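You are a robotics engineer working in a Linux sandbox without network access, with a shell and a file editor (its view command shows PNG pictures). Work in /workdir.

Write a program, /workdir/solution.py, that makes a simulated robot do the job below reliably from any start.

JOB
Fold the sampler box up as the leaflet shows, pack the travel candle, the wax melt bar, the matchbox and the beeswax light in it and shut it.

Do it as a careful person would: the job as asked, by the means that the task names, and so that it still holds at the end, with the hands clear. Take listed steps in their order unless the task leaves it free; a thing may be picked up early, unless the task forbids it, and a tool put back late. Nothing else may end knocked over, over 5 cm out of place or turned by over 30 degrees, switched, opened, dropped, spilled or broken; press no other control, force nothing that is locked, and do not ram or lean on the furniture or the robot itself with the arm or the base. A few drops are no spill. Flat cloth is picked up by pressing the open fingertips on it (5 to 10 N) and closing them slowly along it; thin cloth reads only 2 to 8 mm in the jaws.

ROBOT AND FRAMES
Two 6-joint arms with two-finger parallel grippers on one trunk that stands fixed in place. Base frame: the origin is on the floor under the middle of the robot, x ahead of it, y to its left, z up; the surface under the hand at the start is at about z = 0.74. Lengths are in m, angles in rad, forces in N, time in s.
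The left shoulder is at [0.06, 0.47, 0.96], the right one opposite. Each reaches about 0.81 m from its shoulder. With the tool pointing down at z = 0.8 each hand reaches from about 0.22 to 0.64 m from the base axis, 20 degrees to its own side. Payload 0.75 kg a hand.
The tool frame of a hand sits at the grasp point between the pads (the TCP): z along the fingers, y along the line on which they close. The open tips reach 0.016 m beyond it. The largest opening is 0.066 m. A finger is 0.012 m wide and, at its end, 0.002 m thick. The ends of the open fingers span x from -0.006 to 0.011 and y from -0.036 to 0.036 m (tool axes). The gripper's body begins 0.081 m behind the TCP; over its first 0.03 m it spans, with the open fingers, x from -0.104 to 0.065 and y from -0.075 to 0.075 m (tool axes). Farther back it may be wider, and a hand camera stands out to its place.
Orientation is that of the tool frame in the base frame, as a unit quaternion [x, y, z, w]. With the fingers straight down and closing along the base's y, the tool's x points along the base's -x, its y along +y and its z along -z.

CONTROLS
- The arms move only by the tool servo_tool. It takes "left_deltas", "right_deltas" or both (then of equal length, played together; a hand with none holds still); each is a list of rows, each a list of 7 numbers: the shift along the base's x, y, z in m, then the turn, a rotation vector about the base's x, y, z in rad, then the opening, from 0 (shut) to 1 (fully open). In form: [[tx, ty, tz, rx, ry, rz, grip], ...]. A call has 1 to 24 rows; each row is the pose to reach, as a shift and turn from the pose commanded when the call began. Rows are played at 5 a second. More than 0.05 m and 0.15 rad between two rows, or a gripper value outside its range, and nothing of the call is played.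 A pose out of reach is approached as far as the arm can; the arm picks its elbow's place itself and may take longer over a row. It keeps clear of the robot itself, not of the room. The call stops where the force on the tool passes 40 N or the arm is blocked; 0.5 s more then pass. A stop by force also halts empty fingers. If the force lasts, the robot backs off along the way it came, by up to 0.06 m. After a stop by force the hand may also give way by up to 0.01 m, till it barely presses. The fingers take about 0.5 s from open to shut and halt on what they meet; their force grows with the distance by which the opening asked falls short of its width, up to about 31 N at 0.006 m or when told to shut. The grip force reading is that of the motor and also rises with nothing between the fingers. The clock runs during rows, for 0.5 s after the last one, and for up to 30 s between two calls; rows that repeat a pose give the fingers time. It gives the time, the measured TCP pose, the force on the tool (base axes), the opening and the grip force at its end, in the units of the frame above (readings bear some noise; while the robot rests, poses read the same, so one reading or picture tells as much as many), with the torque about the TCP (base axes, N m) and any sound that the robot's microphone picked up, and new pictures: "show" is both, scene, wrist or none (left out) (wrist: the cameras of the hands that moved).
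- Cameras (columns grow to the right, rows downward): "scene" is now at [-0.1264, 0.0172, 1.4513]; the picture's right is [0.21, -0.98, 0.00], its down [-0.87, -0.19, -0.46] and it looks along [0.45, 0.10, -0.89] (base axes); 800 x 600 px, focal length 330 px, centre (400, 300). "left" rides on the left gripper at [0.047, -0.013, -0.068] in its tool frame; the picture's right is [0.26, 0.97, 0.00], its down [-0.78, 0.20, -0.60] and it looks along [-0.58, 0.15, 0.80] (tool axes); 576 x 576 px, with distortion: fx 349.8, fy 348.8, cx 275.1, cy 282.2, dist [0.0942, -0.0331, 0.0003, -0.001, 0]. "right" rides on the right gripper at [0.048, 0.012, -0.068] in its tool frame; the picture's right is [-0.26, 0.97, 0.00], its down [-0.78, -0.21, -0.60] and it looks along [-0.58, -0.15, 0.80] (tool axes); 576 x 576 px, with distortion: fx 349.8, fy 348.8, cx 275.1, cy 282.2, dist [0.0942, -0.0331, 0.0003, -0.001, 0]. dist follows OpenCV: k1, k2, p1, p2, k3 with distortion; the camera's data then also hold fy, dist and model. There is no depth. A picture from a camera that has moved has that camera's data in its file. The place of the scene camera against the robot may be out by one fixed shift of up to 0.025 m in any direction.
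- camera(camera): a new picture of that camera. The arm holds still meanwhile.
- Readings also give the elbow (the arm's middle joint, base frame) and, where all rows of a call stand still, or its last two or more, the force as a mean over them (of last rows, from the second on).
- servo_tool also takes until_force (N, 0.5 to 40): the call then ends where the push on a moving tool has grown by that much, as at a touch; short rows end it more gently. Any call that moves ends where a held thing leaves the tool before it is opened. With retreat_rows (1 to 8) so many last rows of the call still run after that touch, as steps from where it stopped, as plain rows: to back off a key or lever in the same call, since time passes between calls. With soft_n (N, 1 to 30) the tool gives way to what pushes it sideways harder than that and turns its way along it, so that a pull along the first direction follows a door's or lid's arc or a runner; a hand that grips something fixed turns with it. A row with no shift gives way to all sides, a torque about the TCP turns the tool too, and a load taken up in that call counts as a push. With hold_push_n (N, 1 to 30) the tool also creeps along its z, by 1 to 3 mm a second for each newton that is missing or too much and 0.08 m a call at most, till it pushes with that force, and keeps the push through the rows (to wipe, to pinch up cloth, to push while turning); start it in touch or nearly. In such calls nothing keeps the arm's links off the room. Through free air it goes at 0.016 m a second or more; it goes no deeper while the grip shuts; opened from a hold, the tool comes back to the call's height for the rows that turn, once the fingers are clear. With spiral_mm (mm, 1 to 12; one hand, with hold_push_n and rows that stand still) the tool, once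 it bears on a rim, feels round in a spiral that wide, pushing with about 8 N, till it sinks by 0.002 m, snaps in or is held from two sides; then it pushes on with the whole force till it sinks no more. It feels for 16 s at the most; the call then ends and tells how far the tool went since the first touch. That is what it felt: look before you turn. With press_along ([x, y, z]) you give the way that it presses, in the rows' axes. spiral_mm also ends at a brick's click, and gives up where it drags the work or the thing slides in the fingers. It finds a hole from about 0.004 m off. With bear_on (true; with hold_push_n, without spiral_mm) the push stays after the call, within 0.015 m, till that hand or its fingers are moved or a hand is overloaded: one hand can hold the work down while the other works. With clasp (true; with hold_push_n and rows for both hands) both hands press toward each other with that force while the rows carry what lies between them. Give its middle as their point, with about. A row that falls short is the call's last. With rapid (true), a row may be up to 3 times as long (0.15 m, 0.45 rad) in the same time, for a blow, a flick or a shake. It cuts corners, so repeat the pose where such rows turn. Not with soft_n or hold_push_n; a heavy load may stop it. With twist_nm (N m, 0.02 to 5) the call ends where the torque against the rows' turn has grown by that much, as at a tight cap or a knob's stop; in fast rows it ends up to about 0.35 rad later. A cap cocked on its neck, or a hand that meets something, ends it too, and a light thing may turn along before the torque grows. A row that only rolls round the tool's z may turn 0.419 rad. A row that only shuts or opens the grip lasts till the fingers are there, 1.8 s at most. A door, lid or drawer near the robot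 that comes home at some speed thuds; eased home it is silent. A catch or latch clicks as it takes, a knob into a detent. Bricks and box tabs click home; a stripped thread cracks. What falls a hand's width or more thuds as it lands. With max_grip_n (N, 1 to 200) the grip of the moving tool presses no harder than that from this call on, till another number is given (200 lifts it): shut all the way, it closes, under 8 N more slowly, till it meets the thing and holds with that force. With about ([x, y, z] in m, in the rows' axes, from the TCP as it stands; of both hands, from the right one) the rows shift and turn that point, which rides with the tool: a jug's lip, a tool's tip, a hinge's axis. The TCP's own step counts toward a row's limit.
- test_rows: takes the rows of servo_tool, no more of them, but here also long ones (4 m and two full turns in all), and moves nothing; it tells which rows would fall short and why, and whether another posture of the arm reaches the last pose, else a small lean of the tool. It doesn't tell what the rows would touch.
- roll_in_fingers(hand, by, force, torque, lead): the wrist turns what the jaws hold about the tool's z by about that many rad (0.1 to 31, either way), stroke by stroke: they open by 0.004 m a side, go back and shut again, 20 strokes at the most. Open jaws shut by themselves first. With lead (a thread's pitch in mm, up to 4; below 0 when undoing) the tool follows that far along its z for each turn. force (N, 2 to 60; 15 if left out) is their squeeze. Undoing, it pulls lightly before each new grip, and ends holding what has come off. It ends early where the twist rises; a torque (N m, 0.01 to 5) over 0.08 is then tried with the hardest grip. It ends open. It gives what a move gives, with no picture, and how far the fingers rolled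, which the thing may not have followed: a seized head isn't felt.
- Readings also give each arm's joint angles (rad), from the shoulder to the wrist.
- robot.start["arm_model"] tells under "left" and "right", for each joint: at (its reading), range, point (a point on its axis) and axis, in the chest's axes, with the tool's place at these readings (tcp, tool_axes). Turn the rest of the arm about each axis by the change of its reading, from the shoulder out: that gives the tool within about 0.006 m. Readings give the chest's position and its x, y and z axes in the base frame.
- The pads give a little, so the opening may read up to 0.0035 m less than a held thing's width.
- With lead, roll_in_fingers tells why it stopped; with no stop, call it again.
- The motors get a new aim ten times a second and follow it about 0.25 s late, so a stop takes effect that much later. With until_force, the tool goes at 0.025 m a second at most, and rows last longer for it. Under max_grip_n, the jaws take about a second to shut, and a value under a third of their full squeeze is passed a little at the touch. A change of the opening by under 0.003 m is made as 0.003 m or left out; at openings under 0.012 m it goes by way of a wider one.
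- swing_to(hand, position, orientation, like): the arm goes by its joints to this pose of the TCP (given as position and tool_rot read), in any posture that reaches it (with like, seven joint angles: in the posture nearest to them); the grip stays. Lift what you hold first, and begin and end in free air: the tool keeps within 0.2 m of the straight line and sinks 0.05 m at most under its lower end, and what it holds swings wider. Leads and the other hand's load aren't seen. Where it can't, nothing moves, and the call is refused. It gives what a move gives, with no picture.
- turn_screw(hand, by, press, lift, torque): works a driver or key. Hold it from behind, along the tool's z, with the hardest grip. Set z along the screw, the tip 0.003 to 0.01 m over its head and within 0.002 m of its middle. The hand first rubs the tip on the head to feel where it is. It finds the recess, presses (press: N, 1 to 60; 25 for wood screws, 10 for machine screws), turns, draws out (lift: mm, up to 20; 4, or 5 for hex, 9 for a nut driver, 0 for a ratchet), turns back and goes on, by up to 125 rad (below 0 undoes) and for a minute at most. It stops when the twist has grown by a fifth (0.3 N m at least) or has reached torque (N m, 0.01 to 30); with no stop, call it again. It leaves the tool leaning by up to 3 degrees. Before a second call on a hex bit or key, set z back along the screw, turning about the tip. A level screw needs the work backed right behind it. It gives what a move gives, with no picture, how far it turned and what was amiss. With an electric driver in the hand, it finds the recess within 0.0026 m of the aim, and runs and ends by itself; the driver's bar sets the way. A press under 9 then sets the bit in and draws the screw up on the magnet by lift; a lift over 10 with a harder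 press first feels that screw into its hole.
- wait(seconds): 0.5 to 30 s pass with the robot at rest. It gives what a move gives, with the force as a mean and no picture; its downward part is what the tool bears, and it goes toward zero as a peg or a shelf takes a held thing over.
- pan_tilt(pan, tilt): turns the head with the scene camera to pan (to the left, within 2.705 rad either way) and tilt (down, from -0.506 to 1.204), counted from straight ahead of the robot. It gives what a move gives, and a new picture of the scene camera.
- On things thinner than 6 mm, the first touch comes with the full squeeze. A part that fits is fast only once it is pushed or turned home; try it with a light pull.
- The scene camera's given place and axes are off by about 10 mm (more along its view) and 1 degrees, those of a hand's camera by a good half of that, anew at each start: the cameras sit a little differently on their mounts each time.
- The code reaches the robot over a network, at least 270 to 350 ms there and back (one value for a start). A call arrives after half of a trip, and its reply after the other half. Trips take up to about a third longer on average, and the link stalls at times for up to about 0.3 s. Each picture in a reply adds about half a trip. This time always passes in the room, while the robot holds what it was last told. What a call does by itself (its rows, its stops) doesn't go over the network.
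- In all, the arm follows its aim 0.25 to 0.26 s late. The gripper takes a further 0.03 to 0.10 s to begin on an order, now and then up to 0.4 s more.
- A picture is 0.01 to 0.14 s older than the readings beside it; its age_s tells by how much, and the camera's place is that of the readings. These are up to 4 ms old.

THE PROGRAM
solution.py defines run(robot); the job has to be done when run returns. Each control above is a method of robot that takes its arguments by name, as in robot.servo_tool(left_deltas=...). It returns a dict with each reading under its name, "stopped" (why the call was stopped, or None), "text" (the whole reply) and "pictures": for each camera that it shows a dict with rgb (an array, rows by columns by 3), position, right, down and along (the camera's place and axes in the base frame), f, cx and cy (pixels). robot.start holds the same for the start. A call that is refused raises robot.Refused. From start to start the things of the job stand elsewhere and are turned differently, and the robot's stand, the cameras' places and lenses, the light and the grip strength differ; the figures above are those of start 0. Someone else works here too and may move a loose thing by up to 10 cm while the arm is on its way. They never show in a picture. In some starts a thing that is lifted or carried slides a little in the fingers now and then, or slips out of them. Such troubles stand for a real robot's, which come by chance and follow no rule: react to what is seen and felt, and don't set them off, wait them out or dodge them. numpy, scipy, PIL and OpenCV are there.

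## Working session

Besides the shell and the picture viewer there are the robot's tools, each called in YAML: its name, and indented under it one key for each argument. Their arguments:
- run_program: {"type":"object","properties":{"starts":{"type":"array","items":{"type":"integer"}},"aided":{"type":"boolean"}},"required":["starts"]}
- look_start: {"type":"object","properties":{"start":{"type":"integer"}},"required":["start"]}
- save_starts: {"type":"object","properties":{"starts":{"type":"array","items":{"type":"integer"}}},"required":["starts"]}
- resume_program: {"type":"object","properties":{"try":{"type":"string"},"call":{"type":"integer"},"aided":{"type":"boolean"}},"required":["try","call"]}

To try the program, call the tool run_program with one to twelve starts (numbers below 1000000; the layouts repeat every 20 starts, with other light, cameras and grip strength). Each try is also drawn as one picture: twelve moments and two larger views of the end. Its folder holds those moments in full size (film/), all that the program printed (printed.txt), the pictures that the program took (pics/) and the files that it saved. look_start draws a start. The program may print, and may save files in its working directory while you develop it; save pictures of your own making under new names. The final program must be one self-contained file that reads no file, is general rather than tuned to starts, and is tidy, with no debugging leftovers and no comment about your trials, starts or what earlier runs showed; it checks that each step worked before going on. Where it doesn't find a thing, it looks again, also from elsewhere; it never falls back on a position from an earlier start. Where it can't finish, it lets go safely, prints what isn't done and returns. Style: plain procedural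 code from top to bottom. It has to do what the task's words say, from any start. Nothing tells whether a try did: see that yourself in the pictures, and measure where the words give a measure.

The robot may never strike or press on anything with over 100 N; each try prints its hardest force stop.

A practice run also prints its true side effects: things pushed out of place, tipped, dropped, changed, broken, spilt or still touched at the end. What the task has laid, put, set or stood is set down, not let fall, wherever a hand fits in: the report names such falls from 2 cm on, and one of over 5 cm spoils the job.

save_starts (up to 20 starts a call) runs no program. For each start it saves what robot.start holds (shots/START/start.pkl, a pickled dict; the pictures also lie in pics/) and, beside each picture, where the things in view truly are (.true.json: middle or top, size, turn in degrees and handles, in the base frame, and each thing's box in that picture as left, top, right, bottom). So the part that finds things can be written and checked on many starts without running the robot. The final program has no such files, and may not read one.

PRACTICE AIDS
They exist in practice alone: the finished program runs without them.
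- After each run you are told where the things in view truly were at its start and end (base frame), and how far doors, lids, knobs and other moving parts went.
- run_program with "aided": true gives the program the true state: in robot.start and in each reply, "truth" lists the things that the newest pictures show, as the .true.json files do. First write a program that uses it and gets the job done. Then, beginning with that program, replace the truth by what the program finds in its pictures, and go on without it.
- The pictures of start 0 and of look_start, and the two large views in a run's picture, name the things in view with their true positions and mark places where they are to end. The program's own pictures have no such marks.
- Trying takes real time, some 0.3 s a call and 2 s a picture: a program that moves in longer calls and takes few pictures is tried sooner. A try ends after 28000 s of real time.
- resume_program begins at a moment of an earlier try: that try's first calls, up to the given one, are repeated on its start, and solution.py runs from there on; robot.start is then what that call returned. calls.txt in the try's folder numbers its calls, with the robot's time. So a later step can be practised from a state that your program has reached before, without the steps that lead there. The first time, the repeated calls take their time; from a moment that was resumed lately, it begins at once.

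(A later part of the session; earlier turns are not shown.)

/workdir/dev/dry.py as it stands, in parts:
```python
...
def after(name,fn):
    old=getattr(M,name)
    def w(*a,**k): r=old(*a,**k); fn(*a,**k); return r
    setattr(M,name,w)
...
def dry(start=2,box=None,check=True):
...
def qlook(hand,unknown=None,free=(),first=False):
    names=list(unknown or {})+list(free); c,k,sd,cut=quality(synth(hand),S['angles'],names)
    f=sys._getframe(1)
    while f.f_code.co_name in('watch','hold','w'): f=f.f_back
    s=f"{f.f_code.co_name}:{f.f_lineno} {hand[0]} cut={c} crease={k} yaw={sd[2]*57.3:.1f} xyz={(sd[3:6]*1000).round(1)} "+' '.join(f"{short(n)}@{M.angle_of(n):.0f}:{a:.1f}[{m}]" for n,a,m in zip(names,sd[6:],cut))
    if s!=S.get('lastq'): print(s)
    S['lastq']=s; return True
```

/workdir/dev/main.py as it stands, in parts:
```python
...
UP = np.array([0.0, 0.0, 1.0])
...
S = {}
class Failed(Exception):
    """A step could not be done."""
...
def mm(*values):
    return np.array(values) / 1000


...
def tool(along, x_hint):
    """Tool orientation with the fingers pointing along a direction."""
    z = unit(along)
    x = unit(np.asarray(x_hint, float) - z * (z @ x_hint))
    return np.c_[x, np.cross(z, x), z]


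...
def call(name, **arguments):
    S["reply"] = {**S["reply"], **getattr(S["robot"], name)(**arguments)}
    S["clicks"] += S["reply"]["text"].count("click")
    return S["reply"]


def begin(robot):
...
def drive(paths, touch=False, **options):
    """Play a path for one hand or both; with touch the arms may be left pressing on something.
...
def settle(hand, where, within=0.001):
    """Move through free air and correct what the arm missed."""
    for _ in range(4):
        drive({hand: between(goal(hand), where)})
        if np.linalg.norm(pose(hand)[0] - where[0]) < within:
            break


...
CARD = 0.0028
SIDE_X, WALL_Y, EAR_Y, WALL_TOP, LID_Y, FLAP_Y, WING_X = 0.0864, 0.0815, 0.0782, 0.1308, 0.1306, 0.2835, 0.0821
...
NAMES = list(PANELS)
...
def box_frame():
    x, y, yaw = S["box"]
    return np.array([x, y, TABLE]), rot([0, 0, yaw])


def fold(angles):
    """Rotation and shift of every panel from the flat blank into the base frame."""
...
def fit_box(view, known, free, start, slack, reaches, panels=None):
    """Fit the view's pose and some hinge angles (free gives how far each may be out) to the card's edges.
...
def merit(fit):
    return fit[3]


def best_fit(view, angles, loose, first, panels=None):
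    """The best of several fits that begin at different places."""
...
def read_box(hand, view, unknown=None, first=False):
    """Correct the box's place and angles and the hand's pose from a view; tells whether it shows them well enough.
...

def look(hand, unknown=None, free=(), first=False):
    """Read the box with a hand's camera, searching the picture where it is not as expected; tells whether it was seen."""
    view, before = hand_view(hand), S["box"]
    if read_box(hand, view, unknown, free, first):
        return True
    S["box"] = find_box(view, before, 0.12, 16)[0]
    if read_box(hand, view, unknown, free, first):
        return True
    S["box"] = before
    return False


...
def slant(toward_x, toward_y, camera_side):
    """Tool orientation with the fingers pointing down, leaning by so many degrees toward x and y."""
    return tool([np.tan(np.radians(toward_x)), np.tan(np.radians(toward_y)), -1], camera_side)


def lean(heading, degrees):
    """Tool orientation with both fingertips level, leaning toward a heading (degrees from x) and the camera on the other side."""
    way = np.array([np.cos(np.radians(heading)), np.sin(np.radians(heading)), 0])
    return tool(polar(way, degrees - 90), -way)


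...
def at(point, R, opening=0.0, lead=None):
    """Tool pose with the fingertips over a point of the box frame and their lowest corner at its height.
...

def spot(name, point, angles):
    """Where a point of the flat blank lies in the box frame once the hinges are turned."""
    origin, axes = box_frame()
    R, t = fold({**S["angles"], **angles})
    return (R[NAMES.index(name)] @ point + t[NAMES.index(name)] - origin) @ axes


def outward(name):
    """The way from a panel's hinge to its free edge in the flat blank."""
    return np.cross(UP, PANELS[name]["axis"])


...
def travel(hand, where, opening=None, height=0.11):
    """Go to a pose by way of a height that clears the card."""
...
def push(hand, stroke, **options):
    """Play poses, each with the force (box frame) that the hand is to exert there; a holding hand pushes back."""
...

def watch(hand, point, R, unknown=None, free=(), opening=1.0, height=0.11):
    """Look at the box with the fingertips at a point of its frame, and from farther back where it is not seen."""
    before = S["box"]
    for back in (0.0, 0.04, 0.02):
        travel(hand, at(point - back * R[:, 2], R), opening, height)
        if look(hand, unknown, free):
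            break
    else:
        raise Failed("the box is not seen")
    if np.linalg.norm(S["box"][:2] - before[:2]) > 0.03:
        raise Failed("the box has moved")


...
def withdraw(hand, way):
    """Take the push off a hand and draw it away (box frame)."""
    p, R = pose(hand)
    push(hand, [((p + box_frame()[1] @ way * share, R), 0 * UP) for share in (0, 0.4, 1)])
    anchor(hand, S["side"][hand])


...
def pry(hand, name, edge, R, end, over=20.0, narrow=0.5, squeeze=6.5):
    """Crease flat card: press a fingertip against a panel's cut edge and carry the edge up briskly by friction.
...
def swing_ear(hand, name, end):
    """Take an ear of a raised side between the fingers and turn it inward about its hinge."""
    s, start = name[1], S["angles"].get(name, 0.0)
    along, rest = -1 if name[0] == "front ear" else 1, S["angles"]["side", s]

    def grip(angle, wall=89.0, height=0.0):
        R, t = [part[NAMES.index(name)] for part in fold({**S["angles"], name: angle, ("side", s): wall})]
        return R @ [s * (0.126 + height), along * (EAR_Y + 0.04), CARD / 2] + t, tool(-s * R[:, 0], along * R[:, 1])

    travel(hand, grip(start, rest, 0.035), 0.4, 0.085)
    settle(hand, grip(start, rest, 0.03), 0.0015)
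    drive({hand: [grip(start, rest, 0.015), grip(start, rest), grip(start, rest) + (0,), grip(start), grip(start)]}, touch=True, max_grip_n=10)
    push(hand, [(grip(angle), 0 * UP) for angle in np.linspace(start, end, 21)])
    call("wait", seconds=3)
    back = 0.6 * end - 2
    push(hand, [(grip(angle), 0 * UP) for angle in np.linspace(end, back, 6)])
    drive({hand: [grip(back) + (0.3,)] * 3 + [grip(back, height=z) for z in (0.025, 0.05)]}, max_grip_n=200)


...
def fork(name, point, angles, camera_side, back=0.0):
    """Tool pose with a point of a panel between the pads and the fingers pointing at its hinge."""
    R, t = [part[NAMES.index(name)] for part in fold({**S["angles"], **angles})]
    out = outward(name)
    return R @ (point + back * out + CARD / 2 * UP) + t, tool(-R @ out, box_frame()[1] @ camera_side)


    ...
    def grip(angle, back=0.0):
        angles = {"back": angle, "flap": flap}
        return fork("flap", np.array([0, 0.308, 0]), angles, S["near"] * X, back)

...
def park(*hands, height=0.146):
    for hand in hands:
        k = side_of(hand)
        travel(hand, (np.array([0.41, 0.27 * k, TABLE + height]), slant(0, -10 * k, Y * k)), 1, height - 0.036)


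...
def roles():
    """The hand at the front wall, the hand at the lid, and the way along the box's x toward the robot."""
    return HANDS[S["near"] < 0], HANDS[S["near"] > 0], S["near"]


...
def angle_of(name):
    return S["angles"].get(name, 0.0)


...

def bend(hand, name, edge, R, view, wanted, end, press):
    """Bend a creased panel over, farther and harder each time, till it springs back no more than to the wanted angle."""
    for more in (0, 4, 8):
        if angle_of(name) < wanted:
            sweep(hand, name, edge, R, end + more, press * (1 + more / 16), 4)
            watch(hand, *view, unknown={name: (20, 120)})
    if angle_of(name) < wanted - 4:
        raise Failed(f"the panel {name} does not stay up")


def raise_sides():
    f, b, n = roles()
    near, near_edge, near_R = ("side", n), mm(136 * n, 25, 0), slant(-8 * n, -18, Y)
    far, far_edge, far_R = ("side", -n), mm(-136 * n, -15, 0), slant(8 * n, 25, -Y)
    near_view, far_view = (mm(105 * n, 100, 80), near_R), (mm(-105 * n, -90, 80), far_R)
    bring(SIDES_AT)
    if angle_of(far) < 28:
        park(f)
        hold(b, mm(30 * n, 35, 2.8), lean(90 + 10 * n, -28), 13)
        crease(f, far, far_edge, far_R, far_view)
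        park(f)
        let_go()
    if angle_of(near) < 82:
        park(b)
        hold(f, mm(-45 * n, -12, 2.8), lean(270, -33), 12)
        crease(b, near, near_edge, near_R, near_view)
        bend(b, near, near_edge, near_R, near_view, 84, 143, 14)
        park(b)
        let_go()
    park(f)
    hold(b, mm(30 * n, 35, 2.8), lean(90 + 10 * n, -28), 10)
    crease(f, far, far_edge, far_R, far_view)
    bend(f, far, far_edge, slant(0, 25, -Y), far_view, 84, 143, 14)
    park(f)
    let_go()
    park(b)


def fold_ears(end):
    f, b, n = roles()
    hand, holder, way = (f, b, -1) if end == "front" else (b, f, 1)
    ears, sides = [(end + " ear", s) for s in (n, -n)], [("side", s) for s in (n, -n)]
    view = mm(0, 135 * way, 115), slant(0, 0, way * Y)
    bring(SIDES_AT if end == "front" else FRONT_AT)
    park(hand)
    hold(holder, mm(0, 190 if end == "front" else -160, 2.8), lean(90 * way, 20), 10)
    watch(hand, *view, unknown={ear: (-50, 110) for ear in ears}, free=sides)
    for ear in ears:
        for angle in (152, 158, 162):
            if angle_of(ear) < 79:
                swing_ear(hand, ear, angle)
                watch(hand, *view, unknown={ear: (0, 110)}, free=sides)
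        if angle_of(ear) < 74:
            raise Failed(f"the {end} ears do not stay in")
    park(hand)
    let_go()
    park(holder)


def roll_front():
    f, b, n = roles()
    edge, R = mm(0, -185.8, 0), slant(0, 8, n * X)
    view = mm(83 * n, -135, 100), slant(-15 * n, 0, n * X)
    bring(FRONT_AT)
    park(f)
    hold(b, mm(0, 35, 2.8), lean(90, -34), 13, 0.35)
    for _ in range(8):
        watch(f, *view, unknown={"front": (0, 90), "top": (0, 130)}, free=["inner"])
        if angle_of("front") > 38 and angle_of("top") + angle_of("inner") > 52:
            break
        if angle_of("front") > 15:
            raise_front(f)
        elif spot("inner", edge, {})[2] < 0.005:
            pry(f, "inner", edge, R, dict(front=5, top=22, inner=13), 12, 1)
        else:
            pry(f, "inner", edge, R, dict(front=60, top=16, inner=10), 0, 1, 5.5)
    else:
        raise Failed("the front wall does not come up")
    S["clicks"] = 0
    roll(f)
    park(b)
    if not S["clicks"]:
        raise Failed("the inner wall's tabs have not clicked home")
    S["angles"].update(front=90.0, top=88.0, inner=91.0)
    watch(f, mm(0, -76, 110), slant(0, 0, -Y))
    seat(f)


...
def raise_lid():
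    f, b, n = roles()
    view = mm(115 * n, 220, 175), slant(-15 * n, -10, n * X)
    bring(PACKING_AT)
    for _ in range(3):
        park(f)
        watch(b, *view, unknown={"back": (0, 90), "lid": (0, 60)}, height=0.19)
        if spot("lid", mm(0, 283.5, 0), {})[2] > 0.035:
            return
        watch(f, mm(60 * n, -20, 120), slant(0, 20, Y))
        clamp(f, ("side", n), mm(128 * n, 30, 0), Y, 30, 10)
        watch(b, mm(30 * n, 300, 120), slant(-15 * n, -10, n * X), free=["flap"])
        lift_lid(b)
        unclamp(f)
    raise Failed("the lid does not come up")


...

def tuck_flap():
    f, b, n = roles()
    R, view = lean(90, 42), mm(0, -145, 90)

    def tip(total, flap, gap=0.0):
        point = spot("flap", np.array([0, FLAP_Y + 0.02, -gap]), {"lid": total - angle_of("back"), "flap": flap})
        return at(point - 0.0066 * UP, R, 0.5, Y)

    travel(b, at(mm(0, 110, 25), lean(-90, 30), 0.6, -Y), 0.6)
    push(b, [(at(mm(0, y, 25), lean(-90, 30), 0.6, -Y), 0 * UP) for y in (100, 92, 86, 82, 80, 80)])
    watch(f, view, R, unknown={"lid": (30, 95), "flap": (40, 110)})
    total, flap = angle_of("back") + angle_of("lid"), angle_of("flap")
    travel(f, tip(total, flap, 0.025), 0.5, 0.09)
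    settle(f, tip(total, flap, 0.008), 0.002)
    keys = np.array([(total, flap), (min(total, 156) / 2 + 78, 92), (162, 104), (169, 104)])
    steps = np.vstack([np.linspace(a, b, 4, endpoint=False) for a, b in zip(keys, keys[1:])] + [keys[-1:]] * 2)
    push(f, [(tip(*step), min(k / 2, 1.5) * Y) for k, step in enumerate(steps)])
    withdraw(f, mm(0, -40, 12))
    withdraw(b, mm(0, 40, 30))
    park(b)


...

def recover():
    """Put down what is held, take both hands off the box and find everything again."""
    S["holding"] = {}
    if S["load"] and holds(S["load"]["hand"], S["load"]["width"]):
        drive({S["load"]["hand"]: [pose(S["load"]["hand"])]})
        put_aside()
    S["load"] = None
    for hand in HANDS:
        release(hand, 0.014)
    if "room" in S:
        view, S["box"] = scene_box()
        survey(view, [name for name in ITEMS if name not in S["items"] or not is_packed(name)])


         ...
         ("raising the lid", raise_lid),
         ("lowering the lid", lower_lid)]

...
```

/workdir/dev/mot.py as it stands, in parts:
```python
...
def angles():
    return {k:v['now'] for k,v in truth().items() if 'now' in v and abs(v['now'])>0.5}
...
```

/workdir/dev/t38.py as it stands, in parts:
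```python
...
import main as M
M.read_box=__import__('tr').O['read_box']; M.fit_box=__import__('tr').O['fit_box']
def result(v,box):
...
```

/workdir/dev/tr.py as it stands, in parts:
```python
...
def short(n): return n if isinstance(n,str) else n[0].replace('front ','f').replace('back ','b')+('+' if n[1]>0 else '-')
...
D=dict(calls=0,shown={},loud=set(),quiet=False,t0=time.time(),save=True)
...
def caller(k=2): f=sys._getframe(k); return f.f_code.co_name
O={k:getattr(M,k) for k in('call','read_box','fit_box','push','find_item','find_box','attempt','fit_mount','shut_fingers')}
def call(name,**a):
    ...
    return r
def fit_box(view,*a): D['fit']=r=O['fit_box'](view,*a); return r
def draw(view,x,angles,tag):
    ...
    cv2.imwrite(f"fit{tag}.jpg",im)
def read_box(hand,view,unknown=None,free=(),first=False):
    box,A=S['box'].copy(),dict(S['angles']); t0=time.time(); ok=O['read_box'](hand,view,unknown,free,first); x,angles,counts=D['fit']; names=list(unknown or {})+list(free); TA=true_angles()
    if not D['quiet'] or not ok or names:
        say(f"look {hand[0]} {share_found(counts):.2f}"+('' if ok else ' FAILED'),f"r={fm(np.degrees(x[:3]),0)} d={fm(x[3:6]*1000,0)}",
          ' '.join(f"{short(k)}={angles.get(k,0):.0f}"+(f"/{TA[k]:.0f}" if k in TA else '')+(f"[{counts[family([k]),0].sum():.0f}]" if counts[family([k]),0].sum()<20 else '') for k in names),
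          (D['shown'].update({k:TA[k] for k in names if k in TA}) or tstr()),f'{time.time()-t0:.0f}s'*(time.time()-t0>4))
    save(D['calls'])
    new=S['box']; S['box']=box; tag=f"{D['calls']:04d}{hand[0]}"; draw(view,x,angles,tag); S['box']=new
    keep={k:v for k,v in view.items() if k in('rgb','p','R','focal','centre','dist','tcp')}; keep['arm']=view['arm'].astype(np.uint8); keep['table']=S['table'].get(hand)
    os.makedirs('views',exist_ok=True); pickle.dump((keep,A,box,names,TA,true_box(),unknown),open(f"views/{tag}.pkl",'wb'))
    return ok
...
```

```bash
cd /workdir; python - <<'E'
s=open('dev/main.py').read()
def rep(a,b,n=1):
    global s
    assert s.count(a)>=1,a
    s=s.replace(a,b)
rep("def look(hand, unknown=None, free=(), first=False):","def look(hand, unknown=None, first=False):")
rep("read_box(hand, view, unknown, free, first)","read_box(hand, view, unknown, first)")
rep("def watch(hand, point, R, unknown=None, free=(), opening=1.0, height=0.11):","def watch(hand, point, R, unknown=None, opening=1.0, height=0.11):")
rep("if look(hand, unknown, free):","if look(hand, unknown):")
rep("""    ears, sides = [(end + " ear", s) for s in (n, -n)], [("side", s) for s in (n, -n)]
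""","""    ears = [(end + " ear", s) for s in (n, -n)]
""")
rep(", free=sides)",")")
rep("""unknown={"front": (0, 90), "top": (0, 130)}, free=["inner"])""","""unknown={"front": (0, 90), "top": (0, 90), "inner": (0, 18)})""")
rep("""free=["flap"])""","""unknown={"flap": (30, 110)})""")
rep("""        elif spot("inner", edge, {})[2] < 0.005:
            pry(f, "inner", edge, R, dict(front=5, top=22, inner=13), 12, 1)
        else:
            pry(f, "inner", edge, R, dict(front=60, top=16, inner=10), 0, 1, 5.5)
""","""        else:
            pry(f, "inner", edge, R, dict(front=60, top=16, inner=10), 0, 1, 6.5 if spot("inner", edge, {})[2] < 0.005 else 5.5)
""")
rep("def bend(hand, name, edge, R, view, wanted, end, press):","def bend(hand, name, edge, R, view, wanted, end, press, ear=None):")
rep("""            watch(hand, *view, unknown={name: (20, 120)})
""","""            watch(hand, *view, unknown={name: (20, 120), **({ear: (-45, 0)} if ear else {})})
""")
rep("""    if angle_of(near) < 82:""","""    if angle_of(near) < 78:""")
rep("""        bend(b, near, near_edge, near_R, near_view, 84, 143, 14)
""","""        bend(b, near, near_edge, near_R, near_view, 82, 143, 14, ("back ear", n))
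        S["angles"]["front ear", n] = angle_of(("back ear", n))
""")
rep("""    bend(f, far, far_edge, slant(0, 25, -Y), far_view, 84, 143, 14)
""","""    bend(f, far, far_edge, slant(0, 25, -Y), far_view, 82, 143, 11, ("front ear", -n))
    S["angles"]["back ear", -n] = angle_of(("front ear", -n))
""")
rep("""        R, t = [part[NAMES.index(name)] for part in fold({**S["angles"], name: angle, ("side", s): wall})]
        return R @ [s * (0.126 + height), along * (EAR_Y + 0.04), CARD / 2] + t, tool(-s * R[:, 0], along * R[:, 1])
""","""        (R, t), (R1, _) = [frame(name, {name: turned, ("side", s): wall}) for turned in (angle, max(angle, -15))]
        return R @ [s * (0.126 + height), along * (EAR_Y + 0.04), CARD / 2] + t, tool(-s * R1[:, 0], along * R1[:, 1])
""")
rep("""    drive({hand: [grip(start, rest, 0.015), grip(start, rest), grip(start, rest) + (0,), grip(start), grip(start)]}, touch=True, max_grip_n=10)
""","""    stroke, start = [grip(start, rest, 0.015), grip(start, rest)], max(start, -15)
    drive({hand: stroke + [grip(start, rest), grip(start, rest) + (0,), grip(start), grip(start)]}, touch=True, max_grip_n=10)
""")
rep('''def spot(name, point, angles):
    """Where a point of the flat blank lies in the box frame once the hinges are turned."""
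    origin, axes = box_frame()
    R, t = fold({**S["angles"], **angles})
    return (R[NAMES.index(name)] @ point + t[NAMES.index(name)] - origin) @ axes
''','''def frame(name, angles):
    """A panel's rotation and shift into the base frame once some hinges are turned."""
    return [part[NAMES.index(name)] for part in fold({**S["angles"], **angles})]


def spot(name, point, angles):
    """Where a point of the flat blank lies in the box frame once some hinges are turned."""
    (origin, axes), (R, t) = box_frame(), frame(name, angles)
    return (R @ point + t - origin) @ axes
''')
rep('''    R, t = [part[NAMES.index(name)] for part in fold({**S["angles"], **angles})]
    out = outward(name)
''','''    (R, t), out = frame(name, angles), outward(name)
''')
a=s.index("def tuck_flap():"); b=s.index("def recover():")
s=s[:a]+'''def see_flap():
    """Look at the lowered lid from the front; tells the sum of its angles and whether the flap is behind the front wall."""
    watch(roles()[0], mm(0, -145, 90), lean(90, 42), unknown={"lid": (30, 95), "flap": (30, 110)}, height=0.13)
    end = spot("flap", mm(0, 324.9, 0), {})
    return angle_of("back") + angle_of("lid"), end[1] > -0.078 and end[2] < 0.05


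def tuck_flap():
    f, b, n = roles()
    R = lean(90, 42)

    def tip(total, flap, gap=0.0):
        point = spot("flap", np.array([0, FLAP_Y + 0.02, -gap]), {"lid": total - angle_of("back"), "flap": flap})
        return at(point - 0.0066 * UP, R, 0.5, Y)

    if see_flap()[1]:
        return
    watch(b, mm(0, 140, 110), lean(-90, 30), opening=0.6, height=0.13)
    travel(b, at(mm(0, 110, 25), lean(-90, 30), 0.6, -Y), 0.6)
    push(b, [(at(mm(0, y, 25), lean(-90, 30), 0.6, -Y), 0 * UP) for y in (100, 92, 86, 82, 80, 80)])
    total, flap = see_flap()[0], angle_of("flap")
    travel(f, tip(total, flap, 0.025), 0.5, 0.09)
    settle(f, tip(total, flap, 0.008), 0.002)
    keys = np.array([(total, flap), (min(total, 156) / 2 + 78, 92), (162, 104), (169, 104)])
    steps = np.vstack([np.linspace(a, b, 4, endpoint=False) for a, b in zip(keys, keys[1:])] + [keys[-1:]] * 2)
    push(f, [(tip(*step), min(k / 2, 1.5) * Y) for k, step in enumerate(steps)])
    withdraw(f, mm(0, -40, 12))
    withdraw(b, mm(0, 40, 30))
    park(b)
    if not see_flap()[1]:
        raise Failed("the flap is not behind the front wall")


def press_lid():
    f, R = roles()[0], lean(90, 15)
    travel(f, at(mm(0, -55, 110), R, 0.6), 0.6, 0.13)
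    push(f, [(at(mm(0, -55, z), R, 0.6), -force * UP) for z, force in ((100, 0), (88, 0), (76, 1), (64, 2), (52, 3), (52, 6), (52, 6))])
    call("wait", seconds=2)
    withdraw(f, 0.06 * UP)
    S["angles"].update(back=90.0, lid=90.0, flap=90.0)
    watch(f, mm(0, -145, 90), lean(90, 42), unknown={"lid": (60, 95)}, height=0.13)
    if angle_of("back") + angle_of("lid") < 176:
        raise Failed("the lid stays ajar")


'''+s[b:]
rep('''         ("lowering the lid", lower_lid)]''','''         ("lowering the lid", lower_lid),
         ("tucking in the flap", tuck_flap),
         ("pressing the lid shut", press_lid)]''')
open('dev/main.py','w').write(s)
s=open('dev/tr.py').read()
rep("def fit_box(view,*a): D['fit']=r=O['fit_box'](view,*a); return r","def merit(fit): D['fits'].append(fit); return fit[3]")
rep("'fit_box','push'","'merit','push'")
rep("def read_box(hand,view,unknown=None,free=(),first=False):","def read_box(hand,view,unknown=None,first=False):")
rep("ok=O['read_box'](hand,view,unknown,free,first); x,angles,counts=D['fit']; names=list(unknown or {})+list(free);","D['fits']=[]; ok=O['read_box'](hand,view,unknown,first); x,angles,counts,_=max(D['fits'][-(2 if unknown and len(D['fits'])>2 else 1):][::-1][:1+(len(D['fits'])>1 and any(D['fits'][-2] is f for f in D['fits'][:-2]))],key=lambda f:f[3]); names=list(unknown or {});")
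rep("*(time.time()-t0>4))","*(time.time()-t0>12),*[f'!{short(k)}={angles.get(k,0):.0f}/{v:.0f}' for k,v in TA.items() if k not in names and abs(angles.get(k,0)-v)>5])")
open('dev/tr.py','w').write(s)
E
sed -i "s/; M.fit_box=__import__('tr').O\['fit_box'\]/; M.merit=__import__('tr').O['merit']/" dev/t38.py; sed -n 1,60p dev/dry.py; cat dev/t30.py
```

```text
"""dev only: clearances and dry runs of main.py"""
import main as M, pickle, json, sys
from main import *
from scipy.spatial import cKDTree
def _hull(A,B,n=14):
    A,B=np.array(A,float),np.array(B,float); out=[]
    for k in np.linspace(0,1,n):
        Q=A+(B-A)*k
        for a,b in zip(Q,np.roll(Q,-1,0)): out+=list(np.linspace(a,b,max(2,int(np.linalg.norm(b-a)/6)+1)))
    return np.array(out)
def _box(x0,x1,y0,y1,z0,z1):
    g=[np.linspace(a,b,int(abs(b-a)/7)+2) for a,b in((x0,x1),(y0,y1),(z0,z1))]
    P=np.stack(np.meshgrid(*g,indexing='ij'),-1); m=np.ones(P.shape[:3],bool); m[1:-1,1:-1,1:-1]=False; return P[m]
_rect=lambda x0,x1,y0,y1,z:[(x0,y0,z),(x1,y0,z),(x1,y1,z),(x0,y1,z)]
FINGER=np.vstack([_hull(_rect(-2,7.9,0,2.1,16),_rect(-29,28,4,24,-56),19),_hull(_rect(-29,28,4,24,-56),_rect(-22,22,3,23,-81),5)])
BODY={'rail':_box(-26,26,-76,76,-108,-81),'plate':_box(-44,-26,-30,30,-110,-92),'motor':_box(-48,14,-20,20,-146,-108),
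 'cam':np.vstack([_box(40,65,-24,24,-102,-76),_box(26,45,-18,18,-100,-90)]),
 'd405':np.vstack([_hull([(-72,-22,-122),(-72,22,-122),(-88,22,-148),(-88,-22,-148)],[(-112,-22,-100),(-112,22,-100),(-130,22,-128),(-130,-22,-128)],8),_box(-75,-48,-20,20,-146,-122)]),
 'wrist':_box(-28,28,-28,28,-200,-146)}
def cloud(hand,q,grip):
    p,R=true_pose(hand,q); pts=forward(hand,q)[2]; w=grip*OPENING*500
    parts={'finger':np.vstack([(FINGER+[0,w,0])*[1,s,1] for s in(1,-1)]),**BODY}
    out={k:p+v/1000@R.T for k,v in parts.items()}
    a=unit(pts[2]-pts[4]); u=unit(np.cross(a,UP)); v=np.cross(a,u)
    out['forearm']=np.array([pts[4]+a*t+0.033*(u*np.cos(k)+v*np.sin(k)) for t in np.arange(0,0.2,0.015) for k in np.arange(0,6.28,0.5)])
    return out
def panel_dist(P,angles):
    R,t=fold(angles); best=(9,None)
    for i,n in enumerate(NAMES):
        L=(P-t[i])@R[i]; o=cv2.convexHull(PANELS[n]['outline'].astype(np.float32))[:,0]; sd=unit(np.roll(o,-1,0)-o)
        d=-(sd[:,0]*(L[:,1:2]-o[:,1])-sd[:,1]*(L[:,:1]-o[:,0])).min(1); z=np.abs(L[:,2]-CARD/2)-CARD/2
        dist=np.where((d>0)|(z>0),np.hypot(np.maximum(d,0),np.maximum(z,0)),np.maximum(d,z)).min()
        if dist<best[0]: best=(dist,n)
    return best
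def gaps(qs,grips,angles):
    C={h:cloud(h,qs[h],grips[h]) for h in HANDS}; out={}
    lab={h:np.array([k for k,v in C[h].items() for _ in v]) for h in HANDS}; A,B=[np.vstack(list(C[h].values())) for h in HANDS]
    d,i=cKDTree(B).query(A,distance_upper_bound=0.06); k=d.argmin()
    out['hands']=(min(d[k],0.06),f"{lab['left'][k]}/{lab['right'][min(i[k],len(B)-1)]}")
    for h in HANDS:
        body=np.vstack([v for k,v in C[h].items() if k!='finger']); l=lab[h][len(C[h]['finger']):]; k=body[:,2].argmin()
        out['table '+h[0]]=(body[k,2]-TABLE,l[k]); low=body[body[:,2]<TABLE+0.26]
        if len(low): out['card '+h[0]]=panel_dist(low[::2],angles)
    return out

class Rb: pass
LOG=[]
def note(e):
    f=sys._getframe(2); names=[]
    while f and len(names)<6:
        if f.f_code.co_filename.endswith('main.py'): names.append((f.f_code.co_name,f.f_lineno))
        f=f.f_back
    w=names[0][0] if names else ''; names=[n for n in names if n[0] not in('travel','push','settle','shut_fingers')]; w+=f':{names[0][1]}' if names else ''
    LOG.append({k:(v[0],f'{v[1]} {w}'.strip()) for k,v in e.items()})
def fake_drive(paths,touch=False,**o):
    rows=schedule(paths); S['ncalls']+=(len(rows)+23)//24; S['nrows']+=len(rows)
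    for k,row in enumerate(rows):
        for h,st in row.items():
            S['command'][h],S['goal'][h],S['side'][h],S['grip'][h]=st
            q=S['goal'][h]; pts=forward(h,q)[2]; p,R=forward(h,q)[:2]
import sys; sys.path.insert(0,'/workdir/dev')
from dry import *
patch(); LIM.update(railx=0.17,table=0.018,hands=0.0); LIM["card "]=-9
for start in map(int,sys.argv[1:]):
    dry(start,check=False); print('start',start,S['box'].round(2))
    for name,fn,*a in M.STEPS[1:]+[(f.__name__,f) for f in (M.lower_lid,M.tuck_flap,M.press_lid)]:
        if a and a[0] in ITEMS and a[0] not in S['items']: continue
        T(name,fn,*a,always=False)
    print(S['ncalls'],S['nrows'])
```

```bash
cd /workdir; python - <<'E'
s=open('dev/tr.py').read()
def rep(a,b):
    global s
    assert a in s,a
    s=s.replace(a,b)
rep("def merit(fit): D['fits'].append(fit); return fit[3]","def best_fit(*a):\n    r=O['best_fit'](*a); D.setdefault('fits',[]).extend([r]*(len(a)<5)); return r")
rep("'merit','push'","'best_fit','push'")
a=s.index("x,angles,counts,_=max(D['fits'][-(2"); b=s.index("; names=list(unknown or {});")
s=s[:a]+"x,angles,counts,_=max(D['fits'],key=merit)"+s[b:]
open('dev/tr.py','w').write(s)
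E
sed -i "s/; M.merit=__import__('tr').O\['merit'\]/; M.best_fit=__import__('tr').O['best_fit']/" dev/t38.py; sed -i 's/M.STEPS\[1:\]+\[.*\]:/M.STEPS[1:]:/' dev/t30.py; sed -n 60,140p dev/dry.py
```

```text
            q=S['goal'][h]; pts=forward(h,q)[2]; p,R=forward(h,q)[:2]
            note({'pitch '+h[0]:(abs(q[4]),''),'reach '+h[0]:(0.608-np.linalg.norm(pts[4]-pts[1]),''),'railx '+h[0]:(min((p+R@[0,y,-0.095])[0] for y in(-0.076,0.076)),'')})
        if S['check'] and (k%3==0 or k==len(rows)-1): note({a:(v[0],f'{v[1]} {k}/{len(rows)}') for a,v in gaps(S['goal'],S['grip'],S['angles']).items()})
def after(name,fn):
    old=getattr(M,name)
    def w(*a,**k): r=old(*a,**k); fn(*a,**k); return r
    setattr(M,name,w)
def patch():
    M.drive=fake_drive; M.joints=lambda h:S['goal'][h] if h in S['goal'] else np.array(S['reply'][h+'_joint angles'])[JOINTS]
    M.look=lambda *a,**k:True; M.pose=goal; M.call=lambda *a,**k:None; M.spy=lambda *a:0.0; M.holds=lambda *a:True
    after('pry',lambda h,name,edge,R,end,*a:S['angles'].update({k:min(0.45*v,M.angle_of(k)+18) if v>30 else 0.4*v for k,v in end.items()}))
    after('sweep',lambda h,name,edge,R,end,*a:S['angles'].update({name:0.6*end}))
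    after('swing_ear',lambda h,name,end:S['angles'].update({name:88}))
    after('raise_front',lambda h:S['angles'].update(front=52,top=56,inner=14))
    after('roll',lambda h:S.update(clicks=2) or S['angles'].update(front=90,top=90,inner=90))
    after('lift_lid',lambda h,*a:S['angles'].update(back=22,lid=10))
def dry(start=2,box=None,check=True):
    r=Rb(); r.start=pickle.load(open(f'/workdir/shots/{start}/start.pkl','rb')); begin(r); t={}
    for cam in ('scene','left','right'): t.update({x['name']:x for x in json.load(open(f'/workdir/shots/{start}/pics/000_{cam}.true.json'))['things']})
    T=lambda n:np.r_[t[n]['centre'][:2],np.radians(t[n]['yaw'])]
    S.update(box=T('sampler box') if box is None else np.r_[box[:2],np.radians(box[2])],check=check,ncalls=0,nrows=0,items={n:T(n) for n in ITEMS if n in t},things=t); LOG.clear()
    S['near']=1 if np.cos(S['box'][2])<0 else -1
    S['room']=np.ones((341,341)); change=way_to(station(SIDES_AT))
    S["busy"] = M.clearance(footprint(box_parts(), [S["box"] + share * change for share in shares(change)] + [station(FRONT_AT)]))
    step_aside(); LOG.clear()
    return roles()
LIM={'railx':0.2,'hands':0.025,'table':0.03,'card ':0.012,'pitch':0.25,'reach':0.012}
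def summary(tag='',always=True):
    worst={}
    for e in LOG:
        for k,v in e.items():
            if k not in worst or v[0]<worst[k][0]: worst[k]=v
    LOG.clear(); s=' '.join(f"{k}={v[0]*(57.3 if k[0]=='p' else 1000):.0f}({v[1]})" for k,v in sorted(worst.items()) if v[0]<LIM[k[:5]])
    if s or always: print(tag,'|',s)
def T(tag,fn,*a,always=True):
    import traceback
    try: fn(*a); summary(tag,always); return True
    except Failed as e: print(tag,'FAILED',e,[f'{t.name}:{t.lineno}' for t in traceback.extract_tb(e.__traceback__)][1:5]); LOG.clear()
def detail(*names):
    for name in names:
        def mk(name,old):
            def w(*a,**k):
                summary('   ..',False); r=old(*a,**k); summary(f'   {name} {a[0][0]} {a[1] if len(a)>1 and isinstance(a[1],(str,tuple)) else ""}',False); return r
            return w
        setattr(M,name,mk(name,getattr(M,name)))
def short(n): return n if isinstance(n,str) else n[0].replace('front ','f').replace('back ','b')+('+' if n[1]>0 else '-')
def synth(hand,where=None):
    for h in HANDS: S['reply'][h+'_width']=S['grip'][h]*OPENING
    p,R=goal(hand); gp,gR=S['given'][hand]
    v=make_view(S['robot'].start['pictures'][hand]); v.update(p=p+R@gp,R=R@gR,tcp=p); mark_arms(v,hand); return v
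def quality(v,angles,names,target=None):
    e=visible_edges(v,angles); prior=np.r_[0.01,0.01,0.04,0.01,0.01,0.004,[10.0]*len(names)]
    def f(x):
        R,t=fold({**angles,**{n:angles.get(n,0)+d for n,d in zip(names,x[6:])}})
        return (project(corrected(v,x),np.einsum('nij,nj->ni',R[e['panel']],e['flat'])+t[e['panel']])*e['normal']).sum(1)
    x=np.zeros(len(prior)); J=np.stack([(f(x+d)-f(x))/0.01 for d in np.diag(prior)*0.01],1); w=np.where(e['crease'],0.2,1)/4.0**2
    sd=np.sqrt(np.diag(np.linalg.inv(J.T@(J*w[:,None])+np.eye(len(x)))))*prior
    cut=[(np.isin(e['panel'],family([n]))&~e['crease']).sum() for n in names]
    return (~e['crease']).sum(),e['crease'].sum(),sd,cut
def qlook(hand,unknown=None,free=(),first=False):
    names=list(unknown or {})+list(free); c,k,sd,cut=quality(synth(hand),S['angles'],names)
    f=sys._getframe(1)
    while f.f_code.co_name in('watch','hold','w'): f=f.f_back
    s=f"{f.f_code.co_name}:{f.f_lineno} {hand[0]} cut={c} crease={k} yaw={sd[2]*57.3:.1f} xyz={(sd[3:6]*1000).round(1)} "+' '.join(f"{short(n)}@{M.angle_of(n):.0f}:{a:.1f}[{m}]" for n,a,m in zip(names,sd[6:],cut))
    if s!=S.get('lastq'): print(s)
    S['lastq']=s; return True
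```

```bash
cd /workdir; python - <<'E'
s=open('dev/dry.py').read()
s=s.replace("    after('lift_lid'","    after('withdraw',lambda h,way:S['angles'].update(back=89,lid=84,flap=92) if abs(way[1]+0.04)<1e-6 else None)\n    after('lift_lid'")
s=s.replace("def qlook(hand,unknown=None,free=(),first=False):\n    names=list(unknown or {})+list(free);","def qlook(hand,unknown=None,first=False):\n    names=list(unknown or {});")
open('dev/dry.py','w').write(s)
E
cd /tmp; timeout 500 python /workdir/dev/t30.py 0 12 2>&1 | cut -c1-220
cat > /workdir/solution.py <<'E'
import sys; sys.path.insert(0,'/workdir/dev')
from tr import *
@guarded
def run(robot):
    M.begin(robot); M.TRIES=2; D.update(loud={'raise_front','tuck_flap','press_lid','lower_lid'},chunk=4,force=33)
    print(steps(robot,0))
E
```

```text
start 0 [ 0.47  0.06 -3.09]
384 3006
start 12 [ 0.41  0.04 -0.07]
373 2889
```

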